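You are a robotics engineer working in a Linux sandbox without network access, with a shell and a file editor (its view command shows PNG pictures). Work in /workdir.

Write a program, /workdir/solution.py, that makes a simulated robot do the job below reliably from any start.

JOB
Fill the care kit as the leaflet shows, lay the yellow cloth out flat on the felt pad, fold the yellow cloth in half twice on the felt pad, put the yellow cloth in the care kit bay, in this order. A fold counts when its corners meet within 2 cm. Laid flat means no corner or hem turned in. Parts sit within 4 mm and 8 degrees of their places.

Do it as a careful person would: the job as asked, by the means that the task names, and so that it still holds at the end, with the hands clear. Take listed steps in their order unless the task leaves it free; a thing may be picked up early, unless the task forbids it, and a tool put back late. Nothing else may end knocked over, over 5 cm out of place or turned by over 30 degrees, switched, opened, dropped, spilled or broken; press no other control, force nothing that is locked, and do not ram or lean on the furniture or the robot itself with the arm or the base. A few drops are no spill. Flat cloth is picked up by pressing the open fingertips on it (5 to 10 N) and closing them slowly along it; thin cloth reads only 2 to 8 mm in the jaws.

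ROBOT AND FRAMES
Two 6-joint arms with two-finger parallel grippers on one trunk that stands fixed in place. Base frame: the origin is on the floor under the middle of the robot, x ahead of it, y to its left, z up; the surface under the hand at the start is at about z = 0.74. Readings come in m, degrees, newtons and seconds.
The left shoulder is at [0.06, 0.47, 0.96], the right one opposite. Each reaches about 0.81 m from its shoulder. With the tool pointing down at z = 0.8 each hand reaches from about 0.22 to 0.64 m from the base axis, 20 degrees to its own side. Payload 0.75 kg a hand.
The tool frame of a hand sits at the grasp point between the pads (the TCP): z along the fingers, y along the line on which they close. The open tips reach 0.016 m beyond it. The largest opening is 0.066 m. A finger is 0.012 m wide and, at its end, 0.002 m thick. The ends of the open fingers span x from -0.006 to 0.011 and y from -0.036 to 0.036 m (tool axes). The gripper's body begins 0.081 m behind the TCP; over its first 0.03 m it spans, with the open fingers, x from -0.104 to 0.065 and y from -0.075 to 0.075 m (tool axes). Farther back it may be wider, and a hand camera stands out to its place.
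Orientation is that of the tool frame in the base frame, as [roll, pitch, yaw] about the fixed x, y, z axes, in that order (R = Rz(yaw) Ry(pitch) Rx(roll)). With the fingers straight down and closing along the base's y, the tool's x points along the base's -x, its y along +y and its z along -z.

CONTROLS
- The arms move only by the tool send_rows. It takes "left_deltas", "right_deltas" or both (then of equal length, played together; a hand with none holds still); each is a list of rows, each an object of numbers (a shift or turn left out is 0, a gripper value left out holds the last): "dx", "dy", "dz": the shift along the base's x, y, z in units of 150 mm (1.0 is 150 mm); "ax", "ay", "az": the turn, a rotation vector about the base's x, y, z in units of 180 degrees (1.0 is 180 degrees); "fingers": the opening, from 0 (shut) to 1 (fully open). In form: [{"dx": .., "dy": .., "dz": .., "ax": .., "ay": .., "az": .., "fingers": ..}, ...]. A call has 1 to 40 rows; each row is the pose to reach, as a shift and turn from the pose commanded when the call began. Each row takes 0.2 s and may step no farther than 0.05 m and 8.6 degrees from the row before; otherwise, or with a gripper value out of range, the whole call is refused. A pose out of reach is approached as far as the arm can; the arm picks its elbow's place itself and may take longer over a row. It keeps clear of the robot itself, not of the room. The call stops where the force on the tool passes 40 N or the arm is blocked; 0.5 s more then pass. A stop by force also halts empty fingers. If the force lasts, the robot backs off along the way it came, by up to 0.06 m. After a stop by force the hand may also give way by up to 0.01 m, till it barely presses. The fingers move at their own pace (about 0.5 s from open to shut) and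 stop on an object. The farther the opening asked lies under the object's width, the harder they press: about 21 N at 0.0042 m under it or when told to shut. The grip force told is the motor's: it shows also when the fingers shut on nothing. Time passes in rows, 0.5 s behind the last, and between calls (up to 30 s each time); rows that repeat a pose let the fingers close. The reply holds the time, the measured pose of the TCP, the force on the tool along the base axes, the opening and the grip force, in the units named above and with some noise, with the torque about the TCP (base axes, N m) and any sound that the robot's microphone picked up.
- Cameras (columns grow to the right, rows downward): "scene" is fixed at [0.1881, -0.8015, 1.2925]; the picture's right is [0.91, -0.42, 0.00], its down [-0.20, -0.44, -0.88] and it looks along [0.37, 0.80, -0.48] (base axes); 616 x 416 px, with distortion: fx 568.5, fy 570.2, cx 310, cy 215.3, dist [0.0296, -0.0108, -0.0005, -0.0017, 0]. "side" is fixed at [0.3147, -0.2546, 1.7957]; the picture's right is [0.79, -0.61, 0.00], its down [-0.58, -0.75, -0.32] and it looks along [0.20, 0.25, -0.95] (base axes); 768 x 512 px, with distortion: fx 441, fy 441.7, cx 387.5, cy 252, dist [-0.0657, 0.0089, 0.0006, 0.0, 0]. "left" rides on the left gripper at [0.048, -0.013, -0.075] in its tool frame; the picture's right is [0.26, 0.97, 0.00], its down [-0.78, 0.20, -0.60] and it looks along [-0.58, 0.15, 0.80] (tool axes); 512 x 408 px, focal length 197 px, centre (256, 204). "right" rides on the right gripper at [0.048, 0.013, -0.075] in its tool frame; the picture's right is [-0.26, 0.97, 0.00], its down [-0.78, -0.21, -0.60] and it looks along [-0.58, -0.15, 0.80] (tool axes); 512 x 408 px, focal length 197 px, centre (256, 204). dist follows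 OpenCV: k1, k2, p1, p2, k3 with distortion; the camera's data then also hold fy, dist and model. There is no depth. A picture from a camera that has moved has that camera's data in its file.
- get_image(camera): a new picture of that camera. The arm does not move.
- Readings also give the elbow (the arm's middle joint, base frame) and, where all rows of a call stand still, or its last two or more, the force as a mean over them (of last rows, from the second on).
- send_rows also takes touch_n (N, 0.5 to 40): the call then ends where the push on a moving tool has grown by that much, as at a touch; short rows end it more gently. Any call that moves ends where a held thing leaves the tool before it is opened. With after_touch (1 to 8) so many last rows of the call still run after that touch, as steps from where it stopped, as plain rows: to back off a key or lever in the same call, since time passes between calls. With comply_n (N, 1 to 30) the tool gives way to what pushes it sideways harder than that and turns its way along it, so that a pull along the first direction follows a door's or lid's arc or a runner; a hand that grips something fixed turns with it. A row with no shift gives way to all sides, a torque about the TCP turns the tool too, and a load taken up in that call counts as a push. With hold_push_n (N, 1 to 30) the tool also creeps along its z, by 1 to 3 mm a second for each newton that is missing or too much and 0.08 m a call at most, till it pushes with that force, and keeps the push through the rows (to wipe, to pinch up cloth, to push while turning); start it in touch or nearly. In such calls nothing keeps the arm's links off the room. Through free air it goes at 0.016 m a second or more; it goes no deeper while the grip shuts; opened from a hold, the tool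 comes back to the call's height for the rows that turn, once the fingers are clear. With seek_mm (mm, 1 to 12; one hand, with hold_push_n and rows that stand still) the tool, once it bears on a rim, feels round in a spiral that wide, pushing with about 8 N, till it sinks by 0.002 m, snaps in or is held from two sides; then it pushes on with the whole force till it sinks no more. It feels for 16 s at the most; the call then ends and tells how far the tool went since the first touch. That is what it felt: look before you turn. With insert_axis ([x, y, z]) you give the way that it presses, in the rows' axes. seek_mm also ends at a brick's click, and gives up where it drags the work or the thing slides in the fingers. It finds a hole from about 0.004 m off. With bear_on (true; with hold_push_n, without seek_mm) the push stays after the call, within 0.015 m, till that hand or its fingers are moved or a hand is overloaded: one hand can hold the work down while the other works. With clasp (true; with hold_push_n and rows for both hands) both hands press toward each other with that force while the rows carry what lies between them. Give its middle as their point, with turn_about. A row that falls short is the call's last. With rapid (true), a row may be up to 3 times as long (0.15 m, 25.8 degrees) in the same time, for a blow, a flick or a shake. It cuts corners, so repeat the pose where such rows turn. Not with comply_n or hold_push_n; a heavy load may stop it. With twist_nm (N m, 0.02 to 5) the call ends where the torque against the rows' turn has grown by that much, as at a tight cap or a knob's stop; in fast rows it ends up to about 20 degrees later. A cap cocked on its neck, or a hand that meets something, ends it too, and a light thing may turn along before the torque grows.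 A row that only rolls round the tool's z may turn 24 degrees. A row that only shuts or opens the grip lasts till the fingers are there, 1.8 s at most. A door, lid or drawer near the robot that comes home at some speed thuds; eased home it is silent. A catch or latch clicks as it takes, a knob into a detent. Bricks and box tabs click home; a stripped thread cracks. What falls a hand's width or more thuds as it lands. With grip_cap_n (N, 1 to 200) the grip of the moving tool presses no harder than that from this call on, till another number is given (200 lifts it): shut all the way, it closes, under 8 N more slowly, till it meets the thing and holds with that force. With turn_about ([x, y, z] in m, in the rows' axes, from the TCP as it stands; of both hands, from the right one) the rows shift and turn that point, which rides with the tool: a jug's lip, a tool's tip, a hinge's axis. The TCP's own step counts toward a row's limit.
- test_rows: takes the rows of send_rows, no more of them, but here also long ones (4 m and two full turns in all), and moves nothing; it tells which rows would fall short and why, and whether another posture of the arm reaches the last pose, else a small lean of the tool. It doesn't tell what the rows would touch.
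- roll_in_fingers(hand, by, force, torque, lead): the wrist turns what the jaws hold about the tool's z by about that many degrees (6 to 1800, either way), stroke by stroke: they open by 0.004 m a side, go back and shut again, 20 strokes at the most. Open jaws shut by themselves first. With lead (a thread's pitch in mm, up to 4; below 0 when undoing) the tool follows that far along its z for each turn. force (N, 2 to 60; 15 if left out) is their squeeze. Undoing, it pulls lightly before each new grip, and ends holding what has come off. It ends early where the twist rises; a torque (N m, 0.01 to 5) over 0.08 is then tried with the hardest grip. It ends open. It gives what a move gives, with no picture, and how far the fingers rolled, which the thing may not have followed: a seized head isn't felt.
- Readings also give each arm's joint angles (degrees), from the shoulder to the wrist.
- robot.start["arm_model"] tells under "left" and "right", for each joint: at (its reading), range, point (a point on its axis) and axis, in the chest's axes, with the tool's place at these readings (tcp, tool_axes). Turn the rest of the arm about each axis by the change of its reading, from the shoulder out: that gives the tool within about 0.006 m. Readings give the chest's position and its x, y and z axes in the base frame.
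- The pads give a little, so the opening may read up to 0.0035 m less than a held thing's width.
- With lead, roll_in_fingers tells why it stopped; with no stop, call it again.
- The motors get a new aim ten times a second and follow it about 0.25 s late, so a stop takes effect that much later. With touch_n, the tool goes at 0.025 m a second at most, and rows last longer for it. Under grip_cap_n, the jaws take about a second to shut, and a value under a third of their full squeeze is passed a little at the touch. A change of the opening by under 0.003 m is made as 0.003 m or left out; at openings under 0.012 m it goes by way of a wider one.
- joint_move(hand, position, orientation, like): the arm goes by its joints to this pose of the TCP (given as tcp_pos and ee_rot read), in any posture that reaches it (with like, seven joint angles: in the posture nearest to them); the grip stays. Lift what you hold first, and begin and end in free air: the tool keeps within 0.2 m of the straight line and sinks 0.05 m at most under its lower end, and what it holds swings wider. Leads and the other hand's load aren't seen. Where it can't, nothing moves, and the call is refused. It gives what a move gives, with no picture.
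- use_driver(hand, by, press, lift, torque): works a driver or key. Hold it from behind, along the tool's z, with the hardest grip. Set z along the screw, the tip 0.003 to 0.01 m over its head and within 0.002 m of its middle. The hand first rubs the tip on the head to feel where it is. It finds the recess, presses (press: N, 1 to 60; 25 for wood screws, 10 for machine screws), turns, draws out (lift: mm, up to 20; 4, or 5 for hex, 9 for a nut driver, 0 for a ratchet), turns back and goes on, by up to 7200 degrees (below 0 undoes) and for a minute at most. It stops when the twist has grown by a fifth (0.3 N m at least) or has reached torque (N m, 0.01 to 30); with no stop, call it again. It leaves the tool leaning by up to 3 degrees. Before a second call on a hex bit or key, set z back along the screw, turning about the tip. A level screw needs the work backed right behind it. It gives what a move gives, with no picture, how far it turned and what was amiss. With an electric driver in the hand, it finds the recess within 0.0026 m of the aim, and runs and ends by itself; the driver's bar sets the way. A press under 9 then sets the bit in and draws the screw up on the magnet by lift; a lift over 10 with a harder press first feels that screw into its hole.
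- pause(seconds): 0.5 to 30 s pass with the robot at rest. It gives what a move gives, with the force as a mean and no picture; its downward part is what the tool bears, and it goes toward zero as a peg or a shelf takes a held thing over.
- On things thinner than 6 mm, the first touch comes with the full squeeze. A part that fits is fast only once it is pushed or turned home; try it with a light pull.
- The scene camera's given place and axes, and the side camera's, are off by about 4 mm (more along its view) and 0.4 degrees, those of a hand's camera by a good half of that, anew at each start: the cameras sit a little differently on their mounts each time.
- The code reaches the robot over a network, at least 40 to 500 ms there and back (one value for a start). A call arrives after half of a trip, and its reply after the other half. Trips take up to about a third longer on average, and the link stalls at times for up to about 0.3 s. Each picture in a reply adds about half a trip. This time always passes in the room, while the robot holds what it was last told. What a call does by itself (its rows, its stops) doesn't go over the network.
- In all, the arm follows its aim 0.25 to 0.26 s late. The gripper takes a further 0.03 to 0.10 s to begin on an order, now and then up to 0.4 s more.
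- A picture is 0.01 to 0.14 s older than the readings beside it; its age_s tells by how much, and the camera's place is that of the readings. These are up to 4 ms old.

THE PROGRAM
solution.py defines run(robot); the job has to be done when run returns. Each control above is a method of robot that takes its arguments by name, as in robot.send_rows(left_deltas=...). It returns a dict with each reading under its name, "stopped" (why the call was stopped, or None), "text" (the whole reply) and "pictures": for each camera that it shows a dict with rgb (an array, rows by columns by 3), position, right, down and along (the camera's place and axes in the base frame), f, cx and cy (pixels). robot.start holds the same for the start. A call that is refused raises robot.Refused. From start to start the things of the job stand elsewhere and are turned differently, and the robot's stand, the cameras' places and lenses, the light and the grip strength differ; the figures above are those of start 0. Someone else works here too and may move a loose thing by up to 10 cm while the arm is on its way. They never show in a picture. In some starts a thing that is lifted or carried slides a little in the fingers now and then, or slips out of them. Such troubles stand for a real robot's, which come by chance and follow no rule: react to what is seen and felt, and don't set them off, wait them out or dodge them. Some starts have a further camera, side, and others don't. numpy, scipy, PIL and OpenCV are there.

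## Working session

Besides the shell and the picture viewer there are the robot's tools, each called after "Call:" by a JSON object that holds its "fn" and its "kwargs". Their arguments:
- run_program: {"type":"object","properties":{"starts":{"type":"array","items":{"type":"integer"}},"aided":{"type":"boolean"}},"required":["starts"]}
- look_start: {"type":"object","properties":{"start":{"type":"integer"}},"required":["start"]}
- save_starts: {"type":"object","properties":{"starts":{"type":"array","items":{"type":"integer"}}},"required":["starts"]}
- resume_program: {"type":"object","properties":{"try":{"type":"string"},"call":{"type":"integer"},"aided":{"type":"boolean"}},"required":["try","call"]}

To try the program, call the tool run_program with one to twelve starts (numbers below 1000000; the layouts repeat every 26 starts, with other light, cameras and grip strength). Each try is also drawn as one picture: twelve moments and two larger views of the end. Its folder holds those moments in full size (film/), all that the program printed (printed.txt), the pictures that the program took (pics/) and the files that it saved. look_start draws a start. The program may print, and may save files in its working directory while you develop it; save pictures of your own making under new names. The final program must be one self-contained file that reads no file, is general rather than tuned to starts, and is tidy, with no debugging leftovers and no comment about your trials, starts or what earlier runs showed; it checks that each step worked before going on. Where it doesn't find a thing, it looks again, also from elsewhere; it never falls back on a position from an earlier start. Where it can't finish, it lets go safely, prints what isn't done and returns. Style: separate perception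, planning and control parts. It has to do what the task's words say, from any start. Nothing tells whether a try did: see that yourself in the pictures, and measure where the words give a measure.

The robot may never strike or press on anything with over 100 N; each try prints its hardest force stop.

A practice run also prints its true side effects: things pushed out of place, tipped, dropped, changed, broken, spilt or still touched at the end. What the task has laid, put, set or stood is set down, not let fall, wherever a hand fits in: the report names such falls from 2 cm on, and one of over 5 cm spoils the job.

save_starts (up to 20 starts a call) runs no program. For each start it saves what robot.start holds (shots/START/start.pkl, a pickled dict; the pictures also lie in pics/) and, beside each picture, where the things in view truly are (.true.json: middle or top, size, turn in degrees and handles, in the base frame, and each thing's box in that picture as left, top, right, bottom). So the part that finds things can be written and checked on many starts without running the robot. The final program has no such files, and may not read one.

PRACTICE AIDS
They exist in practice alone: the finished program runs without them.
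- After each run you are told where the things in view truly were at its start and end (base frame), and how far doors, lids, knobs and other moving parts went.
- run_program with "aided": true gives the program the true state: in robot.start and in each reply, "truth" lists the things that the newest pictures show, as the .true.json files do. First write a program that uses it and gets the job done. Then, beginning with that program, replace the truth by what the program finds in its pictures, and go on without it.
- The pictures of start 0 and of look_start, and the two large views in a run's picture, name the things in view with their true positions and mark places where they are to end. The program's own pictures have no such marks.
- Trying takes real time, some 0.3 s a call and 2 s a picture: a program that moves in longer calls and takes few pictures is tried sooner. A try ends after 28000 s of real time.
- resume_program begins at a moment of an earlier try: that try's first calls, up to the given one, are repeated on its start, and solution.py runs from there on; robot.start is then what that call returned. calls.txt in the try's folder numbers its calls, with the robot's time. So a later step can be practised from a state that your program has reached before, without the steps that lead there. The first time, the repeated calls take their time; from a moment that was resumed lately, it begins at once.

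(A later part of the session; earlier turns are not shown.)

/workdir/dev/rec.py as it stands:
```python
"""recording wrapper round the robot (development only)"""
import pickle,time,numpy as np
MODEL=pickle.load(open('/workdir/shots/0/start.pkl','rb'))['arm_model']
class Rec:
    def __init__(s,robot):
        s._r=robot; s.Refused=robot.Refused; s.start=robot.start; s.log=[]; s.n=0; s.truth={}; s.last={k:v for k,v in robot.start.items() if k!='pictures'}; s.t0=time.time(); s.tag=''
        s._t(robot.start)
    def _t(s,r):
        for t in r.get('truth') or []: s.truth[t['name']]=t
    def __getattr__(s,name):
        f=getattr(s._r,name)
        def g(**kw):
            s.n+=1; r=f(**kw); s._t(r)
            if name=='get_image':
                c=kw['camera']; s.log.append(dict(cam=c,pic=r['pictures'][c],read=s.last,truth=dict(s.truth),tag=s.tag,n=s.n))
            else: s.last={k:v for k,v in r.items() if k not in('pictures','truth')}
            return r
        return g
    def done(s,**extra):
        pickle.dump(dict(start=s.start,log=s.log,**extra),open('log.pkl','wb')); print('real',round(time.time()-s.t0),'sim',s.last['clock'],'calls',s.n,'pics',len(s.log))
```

```bash
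cd /workdir/dev; cat src/d_zcloth.py src/e_zcloth.py
```

```text
# ======================================================================================
# Planning: postures for hands that work on the cloth, and lanes to lay it down in
# ======================================================================================

INSET = 0.036       # how far along its two hems a corner is held
PINCH_GAP = 0.042
BITE = 0.025        # how far inside its crease the folded cloth is held


def nip(tip, inward, dip=0.0):
    """The pose of a pinched spot of the cloth. Its x points into the cloth, and dips by an angle."""
    return Pose(rot_z(inward) @ rot_y(dip), np.array(tip, float))


def tip_of(pose):
    return pose.apply(TIPS)


def pinch_spot(corner, scene):
    depth = INSET * np.sqrt(2) if corner.angle < 130 * DEG else 0.022
    return nip(scene.ground(corner.point + corner.inward * depth), bearing(corner.inward))


def pinch_cost(arm, corner, scene):
    """How awkward it is for an arm to pinch a corner; infinite where it can't, or the fingers have no room."""
    spot, things = pinch_spot(corner, scene), scene.others("pad")
    fingers = spot.apply(list(itertools.product((-0.03, 0.01), (-0.033, 0.033), [0.01])))
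    return min(pinch_options(arm.kin, spot, things)[1], default=np.inf) if room(fingers, things).min() > 0.002 else np.inf


def tip_options(kin, tip, R, costs, things, near=None, turn=0.0):
    """The best postures that bring the fingertips to a point in one of many rotations, and their costs.

    They are near to a given posture, and leave room for a later turn about the vertical."""
    postures, span = kin.postures(R, tip - R @ TIPS)
    postures = postures[:, 0]
    roll = np.maximum(np.abs(postures[:, 5]), np.abs(postures[:, 5] - kin.side * turn))
    costs = costs + (np.maximum(0, span - 0.58) / 0.012) ** 2 + (postures[:, 3] / (60 * DEG)) ** 2
    costs += (np.maximum(0, 25 * DEG - postures[:, 4]) / (10 * DEG)) ** 2 + (roll / (110 * DEG)) ** 4
    if near is not None:
        costs += (((postures - near)[:, 3:] / (50 * DEG)) ** 2).sum(1)
    usable = np.flatnonzero(kin.within_limits(postures) & (span < 0.598) & (postures[:, 4] > 6 * DEG) & (postures[:, 0] < 73.5 * DEG))
    best = usable[np.argsort(costs[usable])[:300]]
    _, joints, R, tcp = kin.chain(postures[best])
    body = room(BODY_POINTS @ R.swapaxes(-1, -2) + tcp[:, None], things).min(1)
    forearm = room(np.linspace(joints[:, 2], joints[:, 3], 8, axis=1), things).min(1) - FOREARM_RADIUS
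    space = np.minimum(body, forearm)
    costs = costs[best] + (np.maximum(0, 0.02 - space) / 0.006) ** 2
    return postures[best][space > 0.005], costs[space > 0.005]


def pinch_options(kin, spot, things, turn=0.0):
    """Postures to pinch or press a spot in: the jaws close level and about across its x."""
    skew, lean, back = np.array(list(itertools.product(range(-45, 46, 5), range(-40, 56, 2), (0, 180)))).T
    R = tool_rotation(spot.yaw + (skew + back) * DEG, lean * DEG)
    return tip_options(kin, spot.p, R, (skew / 14) ** 2 + (lean / 25) ** 2 + back / 120, things, turn=turn)


def scoop_options(kin, spot, things, tilt):
    """Postures to scoop up an edge in: the jaws close along the spot's x, the inner finger raised by a tilt."""
    side, lean = np.array(list(itertools.product((-90, 90), range(-40, 56, 2)))).T
    R = rot_exp(-tilt * spot.R[:, 1]) @ tool_rotation(spot.yaw + side * DEG, lean * DEG)
    return tip_options(kin, spot.p, R, (lean / 25) ** 2, things)


def carry_options(kin, spot, grip, things, near):
    """Postures to hold a spot in. The lower it is, the closer the hand keeps to the rotation that it asks for."""
    turn, out, aside = np.array(list(itertools.product(range(-60, 61, 12), range(-36, 100, 4), range(-40, 41, 10)))).T * DEG
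    outward = unit((spot.p - kin.shoulder) * [1, 1, 0])
    R = rot_exp(out[:, None] * np.cross(outward, UP) + aside[:, None] * outward) @ rot_z(turn) @ spot.R @ grip
    slack = np.interp(spot.p[2] - FELT, [0.02, 0.12], [12 * DEG, 30 * DEG])
    return tip_options(kin, spot.p, R, (turn ** 2 + out ** 2 + aside ** 2) / slack ** 2, things, near)


def gripper_balls(kin, postures):
    _, _, R, tcp = kin.chain(postures)
    return BALLS[:, :3] @ R.swapaxes(-1, -2) + tcp[:, None]


def side_by_side(options):
    """From each arm's postures and costs, the cheapest choice that keeps the grippers apart: (cost, postures)."""
    if not all(len(costs) for _, costs in options.values()):
        return np.inf, None
    if len(options) == 1:
        (arm, (postures, costs)), = options.items()
        return costs.min(), {arm: postures[np.argmin(costs)]}
    one, other = (gripper_balls(arm.kin, postures) for arm, (postures, _) in options.items())
    apart = np.min([cdist(one[:, i], other[:, j]) - BALLS[i, 3] - BALLS[j, 3]
                    for i, j in itertools.product(range(len(BALLS)), repeat=2)], axis=0)
    costs = np.add.outer(*[costs for _, costs in options.values()]) + (np.maximum(0, 0.03 - apart) / 0.008) ** 2
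    costs[apart < 0.008] = np.inf
    choice = np.unravel_index(np.argmin(costs), costs.shape)
    return costs[choice], {arm: postures[i] for (arm, (postures, _)), i in zip(options.items(), choice)}


def tip_line(ways, pace):
    """For arms that move in step from one posture to another: the postures that keep the tips on straight lines."""
    ends = {arm: [arm.kin.forward(posture) @ Pose(np.eye(3), TIPS) for posture in way] for arm, way in ways.items()}
    steps = {arm: start.step_to(end) for arm, (start, end) in ends.items()}
    count = int(max(max(np.linalg.norm(step[3:]) / pace, np.linalg.norm(step[:3]) / (6 * DEG)) for step in steps.values())) + 1
    lines = {}
    for arm, step in steps.items():
        poses = [ends[arm][0].nudged(step * share) for share in np.arange(1, count + 1) / count]
        lines[arm] = [arm.kin.postures(pose.R, pose.apply(-TIPS))[0][0] for pose in poses]
    return lines


def halfway(start, end):
    """A stop between two stops: well over the table, and with two hands as far apart as they are."""
    tips = np.array([[stop[arm].p for arm in end] for stop in (start, end)])
    across = tips[:, -1] - tips[:, 0]
    half = unit(across.sum(0)) * np.linalg.norm(across, axis=1).min() / 2
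    middle = np.maximum(tips.mean((0, 1)), [0, -np.inf, FELT + (0.22 if len(end) == 2 else 0.36)])
    return {arm: Pose(start[arm].nudged(start[arm].step_to(end[arm]) / 2).R, middle + side * half) for arm, side in zip(end, (-1, 1))}


def overreach(kin, tips, spare=0.0):
    """How far fingertips lie outside of what an arm reaches with ease, and with some to spare."""
    way = tips - kin.shoulder
    distance = np.linalg.norm(way[..., :2], axis=-1)
    farthest = np.interp(tips[..., 2] - FELT, [0, 0.05, 0.11, 0.2], [0.70, 0.745, 0.775, 0.79])
    inward = (kin.side * np.arctan2(way[..., 1], way[..., 0]) - 69 * DEG) * distance
    return np.maximum(0, np.max([distance - farthest, 0.18 - distance, inward], axis=0) + spare)


@dataclass
class Lay:
    """A way to lay the cloth down, in the frame of a lane.

    The hands pass in step through `path`, as x and height, to either side of the lane's x. The cloth will run from
    the right and the left one in the directions `splay`; while it hangs, they aim in the directions `aloft`. The
    corners `area` are to lie on the bare top, and `corners` tells which hand is to pinch the cloth next, and where.
    In these points, y counts in half widths."""

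    path: list
    splay: tuple
    aloft: tuple
    area: list
    corners: dict
    turns: range = range(-20, 21, 5)

    def stops(self, lane, arms, span):
        def spot(x, height, side):
            return lane @ nip([x, (side - 0.5) * span, height], np.interp(height, [0.035, 0.2], [self.splay[side], self.aloft[side]]) * DEG)

        return [{arm: spot(x, height, int(arm.hand == "left")) for arm in arms} for x, height in self.path]

    def lane(self, scene, arms, holding, span, wish):
        """The lane nearest to a wished one in which the arms reach and the cloth has room."""
        offsets = np.arange(-0.26, 0.13, 0.01)
        ways = np.array(list(itertools.product(offsets, offsets, np.array(self.turns) * DEG)))
        R, p = rot_z(ways[:, 2]) @ wish.R, wish.p + ways * [1, 1, 0]

        def placed(points):
            return np.array(points, float) @ R.swapaxes(-1, -2) + p[:, None]

        def flat(points):
            return np.c_[points, np.zeros(len(points))] * [1, span / 2 + INSET, 0]

        costs, tall = ((ways / [0.06, 0.06, 8 * DEG]) ** 2).sum(1), scene.others("pad", "tray")
        for arm in holding:
            tips = placed([stop[arm].p for stop in self.stops(upright(0, 0, 0), holding, span)])
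            costs += (overreach(arm.kin, tips).max(1) / 0.002) ** 2
            costs += sum((np.maximum(0, 0.045 - thing.distance(tips[:, -2:]).min(1)) / 0.003) ** 2 for thing in tall)
        for arm in [arm for arm in arms if arm.hand in self.corners]:
            corner = placed(flat([self.corners[arm.hand]]))[:, 0]
            costs += (overreach(arm.kin, corner, 0.02) / 0.005) ** 2 + (np.maximum(0, 0.04 - scene.from_pad_edge(corner)) / 0.012) ** 2
        area = flat(self.area)
        area = np.linspace(area, np.roll(area, 1, 0), 6, endpoint=False).reshape(-1, 3)
        area = np.vstack([area, (area + area.mean(0)) / 2])
        area, mirrored = placed(area), placed(area * [1, -1, 1])
        costs += 150 * np.clip((0.025 - scene.from_tray(area)) / 0.04, 0, 1).mean(1)
        for points, give in ((area, 0.003), (mirrored, 0.01)):
            costs += sum((np.maximum(0, 0.025 - thing.distance(points + UP * 0.03).min(1)) / give) ** 2 for thing in tall)
        costs += (np.maximum(0, scene.table_edge + 0.015 - area[..., 0].min(1)) / 0.008) ** 2
        best = np.argmin(costs)
        LOG("lane", p[best].round(3), round(bearing(R[best][:, 0]) / DEG), round(costs[best], 1))
        return Pose(R[best], scene.ground(p[best]))


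def _across(near, far):
    return [(near, -1), (far, -1), (far, 1), (near, 1)]


_NEAR_CORNERS = {"right": (INSET, -0.75), "left": (INSET, 0.75)}
# From any one point: the corner farthest from it lands first, and is drawn out straight.
TRAIL = Lay([(-0.07, 0.45), (-0.04, 0.39), (0.16, 0.2), (0.30, 0.13)], (-170, -150), (-170, -150),
            [(0.01, -1), (0.15, -1.5), (0.15, 1.5), (0.01, 1)], {"right": (0.08, 0)})
# From any two points far apart: a corner comes to point away from the robot.
TRIANGLE = Lay([(0.27, 0.27), (0.27, 0.22), (0.20, 0.18), (0.04, 0.035), (0, 0.012)], (60, -60), (60, -60),
               [(0, -1), (0.22, 0), (0, 1)], {"left": (0.15, 0)})
# With a corner in the left hand: its neighbour lands open where the right hand reaches it.
SLANT = Lay([(-0.075, 0.29), (-0.075, 0.25), (-0.01, 0.215), (0.13, 0.09), (0.13, 0.05)], (15, -135), (15, -135),
            [(-0.01, 1), (-0.01, 0.4), (0.1, 0.4), (0.25, 1)], {"right": (INSET, 0.8)}, range(0, 16, 5))
# From two neighbouring corners: all of it lands flat, or its lower half does, with the hem toward the robot.
FLAT = Lay([(0.335, 0.29), (0.335, 0.25), (0.265, 0.215), (0.08, 0.035), (INSET, 0.007)], (45, -45), (45, -80),
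           _across(0, 0.31), _NEAR_CORNERS)
HALF = Lay([(-0.02, 0.29), (-0.02, 0.25), (0.045, 0.215), (0.125, 0.1), (0.118, 0.09)], (45, -45), (70, -80),
           _across(0, 0.15), {})
ONTO_HEM = Lay([(INSET, 0.03), (INSET, 0.01)], (45, -45), (45, -45), _across(0, 0.15), {})


def near_corners(cloth, right_arm, left_arm, scene):
    """Two open corners, one for each arm, that lie a side apart with the cloth spread beyond them; or None."""
    for right, left in itertools.permutations([corner for corner in cloth.corners if corner.flaw < 1.3], 2):
        across = left.point - right.point
        onward = unit(np.cross(across, UP))
        if (0.88 < np.linalg.norm(across) / CLOTH_SIDE < 1.03 and across[1] > 0.15 and cloth.area > 0.7 * CLOTH_SIDE ** 2
                and ((cloth.outline - right.point) @ onward).min() > -0.035
                and pinch_cost(right_arm, right, scene) + pinch_cost(left_arm, left, scene) < 25):
            return {right_arm: right, left_arm: left}
    return None


def blunt_corner(cloth, arm, scene):
    """Of a cloth that lies nearly flat, the corner that falls shortest of its square, as it would lie; or None."""
    box, sides = cloth.box()
    signs = np.array([[-1, -1, 0], [1, -1, 0], [1, 1, 0], [-1, 1, 0]])
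    points = box.apply(signs * np.r_[sides / 2 - 0.003, 0])
    worst = np.argmax(cdist(points, cloth.outline).min(1))
    corner = Corner(points[worst], -signs[worst, :2, None] * box.R.T[:2], np.zeros(2), np.pi / 2, 0)
    return corner if pinch_cost(arm, corner, scene) < 25 else None


def apex(cloth, lane, held, arm, scene):
    """The most promising corner that points along a lane, far from a held point."""
    options = [corner for corner in cloth.corners if corner.flaw < 2.6 and np.linalg.norm(corner.point - held) > 0.15
               and corner.inward @ lane.R[:, 0] < -0.3 and pinch_cost(arm, corner, scene) < 25]
    return min(options, default=cloth.tip(lane.R[:, 0]), key=lambda corner: max(corner.flaw, 0.8) - min(corner.lengths.min(), 0.08) / 0.06
               - min(np.linalg.norm(corner.point - held), 0.26) / 0.1)


def neighbour(cloth, held, arm, scene):
    """The open corner from which a whole hem runs to a held one, with the cloth on its right; or None."""
    options = [corner for corner in cloth.corners if corner.flaw < 1.5 and 0.21 < np.linalg.norm(corner.point - held) < 0.265
               and abs(wrap(bearing(held - corner.point) - bearing(corner.inward) - 41 * DEG)) < 15 * DEG
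               and corner.lengths[1] > 0.09 and pinch_cost(arm, corner, scene) < 25]
    return min(options, key=lambda corner: corner.flaw, default=None)


def first_pinch(cloth, arm, scene, attempt):
    """Where to take up a heap: at best a hem near a corner that lies open, else any corner or edge. Later attempts vary."""
    options = [(3 + min(corner.flaw, 3), corner) for corner in cloth.corners]
    options += [(7, cloth.tip(heading_vector(turn * DEG))) for turn in range(0, 360, 45)]
    for corner in cloth.corners:
        for edge, other, length in zip(corner.edges, corner.edges[::-1], corner.lengths):
            along = min(length - 0.027, 0.06)
            if corner.flaw < 1.2 and along > 0.03:
                hem = Corner.straight(corner.point + edge * along, unit(other - edge * (other @ edge)))
                options.append((corner.flaw + (0.06 - along) / 0.03, hem))
    costs = [cost + RANDOM.uniform(0, attempt - 1) + pinch_cost(arm, corner, scene) / 8 for cost, corner in options]
    return options[np.argmin(costs)][1]


def arch(strip, scene, share=0.36):
    """Where to scoop up the right end of a strip, and the stops that turn it over onto the left end."""
    near, far, far_goal, near_goal = (corner.point for corner in strip.quadrangle())
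    way = unit(near_goal - near)
    start = scene.ground(near + share * (far - near) + way * 0.02)
    end = scene.ground(near_goal + unit(far_goal - near_goal) * share * np.linalg.norm(far - near) - way * 0.021)
    path = [(0.02, 0.02, 10), (0.1, 0.04, 35), (0.3, 0.05, 50), (0.6, 0.05, 50), (0.9, 0.045, 50), (1, 0.035, 45), (1, 0.012, 35)]
    return nip(start, bearing(way)), [nip(start + (end - start) * done + UP * height, bearing(way), dip * DEG) for done, height, dip in path]


def drag(start, bay, right_arm, left_arm, things):
    """The arm that draws the folded cloth on from a spot by its crease, and its stops.

    Where neither arm reaches both ends, the left one brings it to the side of the tray."""
    def spots(path):
        path = [nip(start.p + UP * 0.02, start.yaw)] + [bay @ nip([0, y, z], 90 * DEG) for y, z in path if y < bay.local(start.p)[1] - 0.01]
        return path + [path[-1].raised(-0.012)]

    into_bay = spots([(0.14, 0.035), (0.10, 0.045), (0.02, 0.04), (-0.042, 0.025)])
    if overreach(left_arm.kin, into_bay[-1].p) < 0.022:
        return left_arm, into_bay
    if len(scoop_options(right_arm.kin, start, things, 3 * DEG)[0]):
        return right_arm, into_bay
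    return left_arm, spots([(TRAY.solids[0].half[1] + 0.042 + BITE, 0.018)])


# ======================================================================================
# Control: hands that pinch the cloth, carry it and slide it
# ======================================================================================


class Pinches:
    """The hands that hold the cloth, each with its rotation relative to the cloth at its pinch."""

    def __init__(self, scene, travel):
        self.scene, self.travel, self.grips = scene, travel, {}

    @property
    def obstacles(self):
        return self.scene.others("pad")

    def choose(self, options):
        """A posture for each arm from its options, clear of a hand that holds the cloth already."""
        holding = {arm: (arm.posture[None], np.zeros(1)) for arm in self.grips}
        cost, postures = side_by_side(holding | options)
        if not np.isfinite(cost):
            raise Mishap("the cloth is out of reach")
        LOG("  choose", round(cost, 1), [(postures[arm] / DEG).round().tolist() for arm in options])
        return {arm: postures[arm] for arm in options}

    def hover(self, arm, tool, posture, gap):
        """Goes over a pose of the tool, and tells what is seen from there."""
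        over = arm.kin.inverse(tool.raised(0.07), posture, reach=0.604, margin=DEG)
        if over is None:
            raise Mishap("the cloth is out of reach")
        arm.grip(gap)
        self.travel(arm, over)
        return Cloth([self.scene.look(arm)], self.scene)

    @staticmethod
    def press(arm, tool, push):
        arm.glide(tool.raised(0.02), tool.raised(0.005), pace=0.02)
        arm.settle(tool.raised(0.005), TIPS, 0.0012, 1)
        arm.glide(tool, pace=0.01, push=-UP * push)

    @staticmethod
    def sweep(arm, start, end, gap, push):
        """Works the fingers slowly to an opening, pressed down, while the tool goes from one pose to another."""
        first, last = (arm.kin.inverse(pose, arm.posture, reach=0.6045, margin=DEG) for pose in (start, end))
        if first is None or last is None:
            raise Mishap("the cloth is out of reach")
        gaps = np.r_[np.linspace(arm.gap, gap, int(abs(gap - arm.gap) / 0.005) + 2)[1:], gap]
        postures = first + (last - first) * ((gaps - arm.gap) / (gap - arm.gap))[:, None]
        force = (unit(end.p - start.p) * [1, 1, 0] * 0.8 - UP) * push
        try:
            perform({arm: [arm.lead(posture, np.sign(last - first), force) for posture in postures]}, list(gaps))
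        except Interrupted:
            arm.grip(gap)

    def pinch(self, corners, turn=0.0):
        """Pinches corners, a finger on each side of the line that halves them.

        The hand goes inward as it shuts, so that the fingers don't pull on the hems."""
        spots = {arm: pinch_spot(corner, self.scene) for arm, corner in corners.items()}
        postures = self.choose({arm: pinch_options(arm.kin, spot, self.obstacles, turn) for arm, spot in spots.items()})
        for arm, corner in corners.items():
            shut, point = arm.kin.forward(postures[arm]), corner.point
            travel = corner.inward * PINCH_GAP / 2 * (corner.angle < 130 * DEG)
            for gap, push in ((PINCH_GAP, 5), (PINCH_GAP + 0.006, 8), (PINCH_GAP + 0.012, 8)):
                seen = self.hover(arm, shut.shifted(-travel), postures[arm], gap)
                closer = seen.corner_near(point, 0.022) if corner.angle < np.pi else None
                if closer and closer.flaw < max(1, corner.flaw):
                    shut, point = shut.shifted((closer.point - point) * [1, 1, 0]), closer.point
                elif not seen.covers(tip_of(shut), 0.006):
                    raise Mishap("the corner is no longer where it was")
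                self.press(arm, shut.shifted(-travel), push)
                self.sweep(arm, shut.shifted(-travel), shut, 0, push)
                LOG("  pinch", arm.hand, closer and round(closer.flaw, 1), TRUE(point), ((tip_of(arm.pose) - tip_of(shut)) * 1000).round().tolist(), "gap", arm.gap)
                if self.holds(arm):
                    break
                arm.glide(arm.pose.raised(0.03))
            self.grips[arm] = spots[arm].R.T @ shut.R
            self.check(arm)
        self.carry([self.now(0.025)])

    def scoop(self, arm, cloth, spot, tilt, gap=0.04, push=4):
        """The inner finger holds the cloth down at a spot, and the outer one sweeps the edge up against it."""
        wide = spot.shifted((UP * np.sin(tilt) - spot.R[:, 0]) * gap / 2)
        farther = max(spot, wide, key=lambda end: np.linalg.norm(end.p - arm.kin.shoulder))
        posture = self.choose({arm: scoop_options(arm.kin, farther, self.obstacles, tilt)})[arm]
        shut, tool = (arm.kin.forward(posture).shifted(end.p - farther.p) for end in (spot, wide))
        if not self.hover(arm, tool, posture, gap).agrees(cloth):
            raise Mishap("the cloth is no longer where it was")
        self.press(arm, tool, push)
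        LOG("  pressed", ((tip_of(arm.pose) - wide.p) * 1000).round(1))
        self.sweep(arm, tool, shut, 0, push)
        self.grips[arm] = spot.R.T @ shut.R
        LOG("  scoop", arm.hand, ((tip_of(arm.pose) - spot.p) * 1000).round(1), "gap", arm.gap)
        self.check(arm)

    def slide(self, arm, cloth, start, end, push=3):
        """Draws the cloth along under the open fingertips."""
        spots = [nip(self.scene.ground(point), bearing(end - start)) for point in (start, end)]
        farther = max(spots, key=lambda spot: np.linalg.norm(spot.p - arm.kin.shoulder))
        posture = self.choose({arm: pinch_options(arm.kin, farther, self.obstacles)})[arm]
        first, last = (arm.kin.forward(posture).shifted(spot.p - farther.p) for spot in spots)
        if not self.hover(arm, first, posture, OPENING).agrees(cloth):
            raise Mishap("the cloth is no longer where it was")
        self.press(arm, first, push)
        arm.glide(last, pace=0.012, push=-UP * push)
        arm.glide(arm.pose.raised(0.01), arm.pose.raised(0.06))

    def now(self, rise=0.0):
        """The stop at which the hands are, or one above it."""
        return {arm: Pose(arm.pose.R @ grip.T, tip_of(arm.pose) + UP * rise) for arm, grip in self.grips.items()}

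    @property
    def span(self):
        return np.linalg.norm(np.ptp([spot.p for spot in self.now().values()], axis=0))

    def stretch(self, arm, other):
        """Draws one hand away from the other till the cloth holds it back. Tells how far apart they may be."""
        with suppress(Interrupted):
            while self.span < 0.31:
                before, away = self.span, unit(tip_of(arm.pose) - tip_of(other.pose))
                arm.glide(arm.pose.shifted(away * 0.022), pace=0.011)
                self.check(arm, other)
                if self.span < before + 0.014:
                    break
        return self.span - 0.008

    @staticmethod
    def turn(arm, R):
        """Turns a hand about its fingertips."""
        arm.glide(Pose(R, tip_of(arm.pose) - R @ TIPS))

    @staticmethod
    def holds(arm):
        return 0.0006 < arm.gap < 0.018

    def check(self, *arms):
        if not all(map(self.holds, arms)):
            raise Mishap("the cloth is not in the fingers")

    def move(self, stops, pace):
        """Passes through stops, each a spot by arm."""
        course = [{arm: arm.posture for arm in stops[0]}]
        for stop in stops:
            cost, postures = side_by_side({arm: carry_options(arm.kin, spot, self.grips[arm], self.obstacles, course[-1][arm])
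                                           for arm, spot in stop.items()})
            if not np.isfinite(cost):
                LOG("  no way", {arm.hand: spot.p.round(3) for arm, spot in stop.items()})
                raise Mishap("the cloth can't be carried there")
            course.append(postures)
        lines = [tip_line({arm: (a[arm], b[arm]) for arm in a}, pace) for a, b in zip(course, course[1:])]
        perform({arm: arm.script([posture for line in lines for posture in line[arm]]) for arm in stops[0]})

    def carry(self, stops, pace=0.025):
        self.move(stops, pace)
        self.check(*self.grips)

    def release(self, *arms, gap=PINCH_GAP + 0.004, push=3, outward=1):
        """Presses the pinches down and draws them out smooth as the fingers open; then lifts the hands."""
        for arm in arms:
            spot = self.now()[arm]
            down = arm.pose.shifted(self.scene.ground(spot.p) - spot.p)
            with suppress(Mishap):
                if push:
                    arm.glide(down, pace=0.01, push=-UP * push)
                    self.sweep(arm, down, down.shifted(-outward * heading_vector(spot.yaw) * gap / 2), gap, push)
            if arm.gap < gap / 2:
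                arm.grip(gap)
        rises = [{arm: self.now(rise)[arm] for arm in arms} for rise in (0.012, 0.08)]
        try:
            if arms:
                self.move(rises, 0.025)
        finally:
            for arm in arms:
                del self.grips[arm]


def TRUE(point):
    pass
```

```bash
cd /workdir/dev; cat src/c_sight.py; cat cz.py; cat m_c1.py; cat off.py
```

```text
# ======================================================================================
# Perception: the cloth's silhouette and its corners
# ======================================================================================

CELL = 0.001
CELLS = np.stack(np.meshgrid(np.arange(0.12, 0.80, CELL), np.arange(-0.45, 0.72, CELL), [TABLE]), -1)[:, :, 0]


def bearing(vector):
    return np.arctan2(vector[1], vector[0])


def fit_line(points):
    """A point of the line through points, its direction from the first to the last, and their largest distance from it."""
    middle = points.mean(0)
    along = np.linalg.svd(points - middle, full_matrices=False)[2][0]
    along *= np.sign(along @ (points[-1] - points[0]))
    return middle, along, np.abs(np.cross(points - middle, along)[:, 2]).max()


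@dataclass
class Corner:
    """A corner of the silhouette, with the directions and straight lengths of the two edges that leave it.

    Its flaw is under 1 where it looks like a corner of the cloth that lies open."""

    point: np.ndarray
    edges: np.ndarray
    lengths: np.ndarray
    angle: float
    flaw: float

    @staticmethod
    def straight(point, inward):
        """A point of an edge, taken as a corner."""
        return Corner(point, np.array([inward, inward]), np.zeros(2), np.pi, np.inf)

    @property
    def inward(self):
        return unit(self.edges.sum(0))


class Cloth:
    """The largest yellow patch in some views, as it lies on the table. `cut` marks where its outline is out of sight."""

    def __init__(self, views, scene):
        cells = scene.ground(CELLS) + UP * 0.002
        total, weight = 0, 1e-6
        for view in views:
            tray = np.zeros_like(view.clear)
            view.paint(tray, scene.things["tray"].pose.apply(TRAY.corners), 1, margin=1)
            yellow = view.yellowness() - 0.22 - 0.06 * tray
            trust = np.minimum(cv2.distanceTransform(view.clear.astype(np.uint8), cv2.DIST_L2, 3) / 20, 1) ** 2
            laid = sample(np.dstack([yellow, trust]), view.project(cells))
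            total, weight = total + laid[..., 0] * laid[..., 1], weight + laid[..., 1]
        self.unseen = ndimage.binary_dilation(weight < 1e-3, iterations=3)
        patch = cv2.morphologyEx((total / weight > 0.001).astype(np.uint8), cv2.MORPH_OPEN, np.ones((3, 3)))
        contours = cv2.findContours(patch, cv2.RETR_EXTERNAL, cv2.CHAIN_APPROX_NONE)[0]
        contour = max(contours, key=cv2.contourArea, default=np.zeros((1, 1, 2), np.int32))
        self.area = (cv2.contourArea(contour) + len(contour) / 2) * CELL ** 2
        self.patch = cv2.drawContours(np.zeros_like(patch), [contour], 0, 1, -1)
        self.found, self.corners = self.area > 0.03 ** 2, []
        if self.found:
            self.middle = cells[self.patch > 0].mean(0)
            self._trace(contour[::-1, 0])
            self.corners = [corner for corner in map(self._corner, self._bends()) if corner]

    def _trace(self, contour):
        """The outline, anticlockwise, in steps of one cell."""
        points = ndimage.gaussian_filter1d(CELLS[contour[:, 1], contour[:, 0]], 1.2, axis=0, mode="wrap")
        way = np.r_[0, np.cumsum(np.linalg.norm(np.diff(points, axis=0), axis=1))]
        steps = np.arange(0, way[-1], CELL)
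        self.outline = np.stack([np.interp(steps, way, values) for values in points.T], -1)
        self.cut = np.interp(steps, way, self.unseen[contour[:, 1], contour[:, 0]]) > 0

    def _bends(self):
        before, after = self.outline - np.roll(self.outline, 14, 0), np.roll(self.outline, -14, 0) - self.outline
        turn = np.arctan2(np.cross(before, after)[:, 2], (before * after).sum(1))
        return np.flatnonzero((turn > 35 * DEG) & (turn == ndimage.maximum_filter1d(turn, 31, mode="wrap")))

    def _corner(self, index):
        arms = [(index + way * np.arange(300)) % len(self.outline) for way in (1, -1)]
        if any(self.cut[arm[:20]].any() for arm in arms):
            return None
        middles, edges, wobbles = map(np.array, zip(*[fit_line(self.outline[arm[6:30]]) for arm in arms]))
        angle = np.arccos(np.clip(edges[0] @ edges[1], -1, 1))
        meeting = middles[0] + edges[0] * np.linalg.lstsq((edges * [[1], [-1]]).T, middles[1] - middles[0], rcond=None)[0][0]
        tip = self.outline[index]
        blunt = np.linalg.norm(self.outline - meeting, axis=1).min()
        lengths = []
        for arm, middle, edge in zip(arms, middles, edges):
            offsets = self.outline[arm[6:]] - middle
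            astray = (np.abs(np.cross(offsets, edge)[:, 2]) > 0.003 + 0.12 * np.abs(offsets @ edge)) | self.cut[arm[6:]]
            lengths.append((6 + np.argmax(np.r_[astray, True])) * CELL)
        flaw = max(abs(angle - np.pi / 2) / (18 * DEG), blunt / 0.005, wobbles.max() / 0.0022)
        return Corner(meeting if blunt < 0.004 else tip, edges, np.array(lengths), angle, flaw)

    def covers(self, point, within):
        """Whether the cloth lies near a point, as far as that can be seen."""
        near = np.linalg.norm((CELLS - point)[..., :2], axis=-1) < within
        return bool(self.patch[near].any() or self.unseen[near].any())

    def corner_near(self, point, within):
        """The least flawed corner near a point, or None."""
        near = [corner for corner in self.corners if np.hypot(*(corner.point - point)[:2]) < within]
        return min(near, key=lambda corner: corner.flaw + np.hypot(*(corner.point - point)[:2]) / within, default=None)

    def tip(self, direction):
        """What sticks out farthest in a direction, as a corner."""
        point = self.outline[np.argmax(np.where(self.cut, -np.inf, self.outline @ direction))]
        return self.corner_near(point, 0.02) or Corner.straight(point, -direction)

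    def box(self):
        """The least rectangle round it: the pose of its middle, turned by 45 degrees at most, and its sides."""
        centre, _, angle = cv2.minAreaRect(self.outline[:, :2].astype(np.float32))
        pose = upright(*centre, self.middle[2], wrap(angle * DEG, np.pi / 2))
        return pose, np.ptp(pose.local(self.outline), axis=0)[:2]

    def quadrangle(self):
        """Its near right, far right, far left and near left corner."""
        return [self.tip(heading_vector(self.box()[0].yaw + turn * DEG)) for turn in (-135, -45, 45, 135)]

    def beyond(self, pose, half):
        """How far it sticks out of a rectangle."""
        return (np.abs(pose.local(self.outline)[:, :2]) - half).max()

    def folds(self):
        """How often it is neatly folded in half, the first crease lying across; None if it lies otherwise."""
        corners, sides = self.quadrangle(), self.box()[1] / CLOTH_SIDE
        area = self.area / CLOTH_SIDE ** 2
        LOG("shape", round(area, 3), (sides * 280).round(), [round(1000 * np.linalg.norm(a.point - b.point)) for a, b in zip(corners, corners[1:] + corners)], round(area / sides.prod(), 2), [round(float(corner.flaw), 1) for corner in corners], [TRUE(corner.point) and TRUE(corner.point)[:2] for corner in corners], REL())
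        hems = [np.linalg.norm(a.point - b.point) for a, b in zip(corners, np.roll(corners, 1))]
        if area > 0.96 and area > 0.95 * sides.prod() and min(hems) > 0.265 and all(corner.flaw < 1.3 for corner in corners):
            return 0
        for folds, nominal in ((1, [0.5, 1]), (2, [0.5, 0.5])):
            if np.abs(sides - nominal).max() < 0.075 and area > 0.83 * sides.prod():
                return folds
        return None

    def agrees(self, earlier):
        """Whether what is seen of the outline lies where it lay."""
        seen = self.outline[~self.cut][::4] if self.found else []
        return len(seen) > 10 and np.percentile(cdist(seen, earlier.outline[::4]).min(1), 70) < 0.012


def REL():
    pass


def table_edge(view):
    """How near to the robot the table is seen to reach."""
    bare = sample((view.likelihood("table") > 10) * view.clear, view.project(CELLS))
    wide = np.flatnonzero((bare > 0.5).sum(0) * CELL > 0.2)
    return CELLS[0, wide[0], 0] if len(wide) else np.inf
"""cloth pipeline helpers (development only)"""
import sys; sys.path.insert(0,'/workdir/dev')
import lib
from lib import *
from rec import *
import traceback,ck
STATE={}
def truth():
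    r=STATE['r']; t=r.truth.get('yellow cloth')
    return t
def corners(): return np.array(truth()['own_corners'])
def SHOW(c,views,size=300,half=.21):
    r=STATE['r']; v=views[-1]
    m=c.middle if c.found else v.on_level(np.array([256,115.]),FELT)
    g=np.stack(np.meshgrid(np.linspace(m[1]+half,m[1]-half,size),np.linspace(m[0]+half,m[0]-half,size)),-1)[...,::-1]; g=np.dstack([g,np.full((size,size),FELT)])
    im=np.clip(sample(v.rgb,v.project(g))*.85,0,255).astype(np.uint8).copy()
    px=lambda p:tuple(np.round([(m[1]+half-p[1])/2/half*(size-1),(m[0]+half-p[0])/2/half*(size-1)]).astype(int).tolist())
    if c.found:
        for p in c.outline[c.cut][::4]: cv2.circle(im,px(p),0,(255,0,255),-1)
        for k in c.corners:
            if k.flaw<2.5: cv2.putText(im,f'{k.flaw:.1f}',px(k.point-k.inward*.02+[-.005,.015,0]),0,.4,(0,255,0) if k.flaw<1 else (255,255,255),1)
    t=truth()
    if t:
        for k in corners(): cv2.circle(im,px(k),2,(255,0,0),-1)
    cv2.putText(im,f"{r.n} {r.tag} {c.area/.0784:.2f} {t and t['lies_open']}",(2,12),0,.42,(255,60,60),1)
    cv2.imwrite(f'show_{r.n:04d}.png',im[...,::-1])
lib.SHOW=SHOW
def TRUE(p):
    if not truth(): return None
    d=p-corners(); d=d[np.argmin(np.linalg.norm(d,axis=1))]; return (d*1000).round().astype(int).tolist()
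lib.TRUE=TRUE
def wrapped(cls,name):
    f=getattr(cls,name)
    def g(s,*a,**k):
        r=STATE['r']; r.tag=name; lib.LOG(f'[{r.n}] t={r.last["clock"]:.0f} {name}'); return f(s,*a,**k)
    setattr(cls,name,g)
for n in 'lower_hem take_lowest smooth take_apex take_neighbour lay_flat slide fold_once fold_again put_down stow'.split():
    if hasattr(ClothWork,n): wrapped(ClothWork,n)
def main(body,run=None,n=None):
    def run_(robot):
        r=STATE['r']=Rec(robot)
        if run: J=ck.load(r,run,n)
        else: J=Job(r)
        if not hasattr(J,'W'): J.W=ClothWork(J)
        try: body(J,J.W,r)
        except Exception: print(traceback.format_exc()[-500:])
        ck.save(J,r); r.done()
    return run_
def quick_survey(J):
    tray = J.find_landmark("tray", J.right, [(0.53, -0.08), (0.5, 0.1), (0.55, -0.3)])
    for view in ((0.28, 60, 0), (0.30, -50, 20), (0.33, 0, 40)): J.look_at(J.right, tray, *view)
    for view in ((0.32, 0, 15), (0.30, -40, 35)): J.look_at(J.left, tray, *view)
    pad = J.find_landmark("pad", J.left, [(0.55, tray[1] + 0.32), (0.55, 0.4), (0.5, 0.15)])
    views=[J.look_at(J.left, pad, *view) for view in ((0.30, 60, 0), (0.30, -60, 10), (0.33, 20, 30))]
    J.scene.find("leaflet", views)
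def spread(groups=None):
    K=corners(); D=cdist(K,K); return np.sort(D[np.triu_indices(4,1)]*1000).round().astype(int).tolist()
def rel():
    K=corners(); return ((K-K[0])*1000).round().astype(int).tolist(), round(float(K[0,2]),3), spread()
lib.REL=lambda: truth() and (truth()["lies_open"],*rel()[::2])
def close(J,W,r,tag,at,d=.2):
    r.tag=tag; W.view(J.left,np.array(at),d)
def cloth_loop(J,W,r,steps=16,until=1e9):
    for k in range(steps):
        if r.last['clock']>until: LOG('TIME',lib.REL()); return
        try:
            if W.step(): LOG('DONE',r.last['clock'],rel()); return
        except Mishap as e:
            LOG('MISHAP',e)
            try: W.put_down()
            except Mishap as e: LOG('MISHAP2',e); return
        ck.save(J,r,quiet=True)
_st=Pinches.stretch
def _stretch(s,*a):
    v=_st(s,*a); r=STATE['r']; t=r.tag; r.tag='hang'; r.get_image(camera='scene'); r.tag=t; lib.LOG('  span',round(v,3)); return v
Pinches.stretch=_stretch
import sys; sys.path.insert(0,'/workdir/dev')
from cz import *
def body(J,W,r):
    if not J.scene.things: quick_survey(J); ck.save(J,r)
    cloth_loop(J,W,r,16,430)
run=main(body)
"""offline views of a logged run (development only)"""
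import sys; sys.path.insert(0,'/workdir/dev')
import pickle,glob,numpy as np,lib,ck
from lib import *
class Fake:
    Refused=Exception
    def __init__(s,start): s.start=start; s.truth={}; s.n=0
def job(run,n=None):
    D=pickle.load(open(f'/workdir/runs/{run}/log.pkl','rb'))
    ns=sorted(int(f.split('_')[-1][:-4]) for f in glob.glob(f'/workdir/runs/{run}/ck_*.pkl'))
    k=ns[-1] if n is None else ([m for m in ns if m<=n] or ns[:1])[-1]
    return ck.load(Fake(D['start']),run,k),D['log']
def view(J,e):
    J.link.readings=e['read']; arm=J.left if e['cam']=='left' else J.right
    v=View(e['pic'],arm.camera,arm.gain); v.hide_fingers(arm.pose,arm.gap); return v
def K(e): return np.array(e['truth']['yellow cloth']['own_corners'])
```

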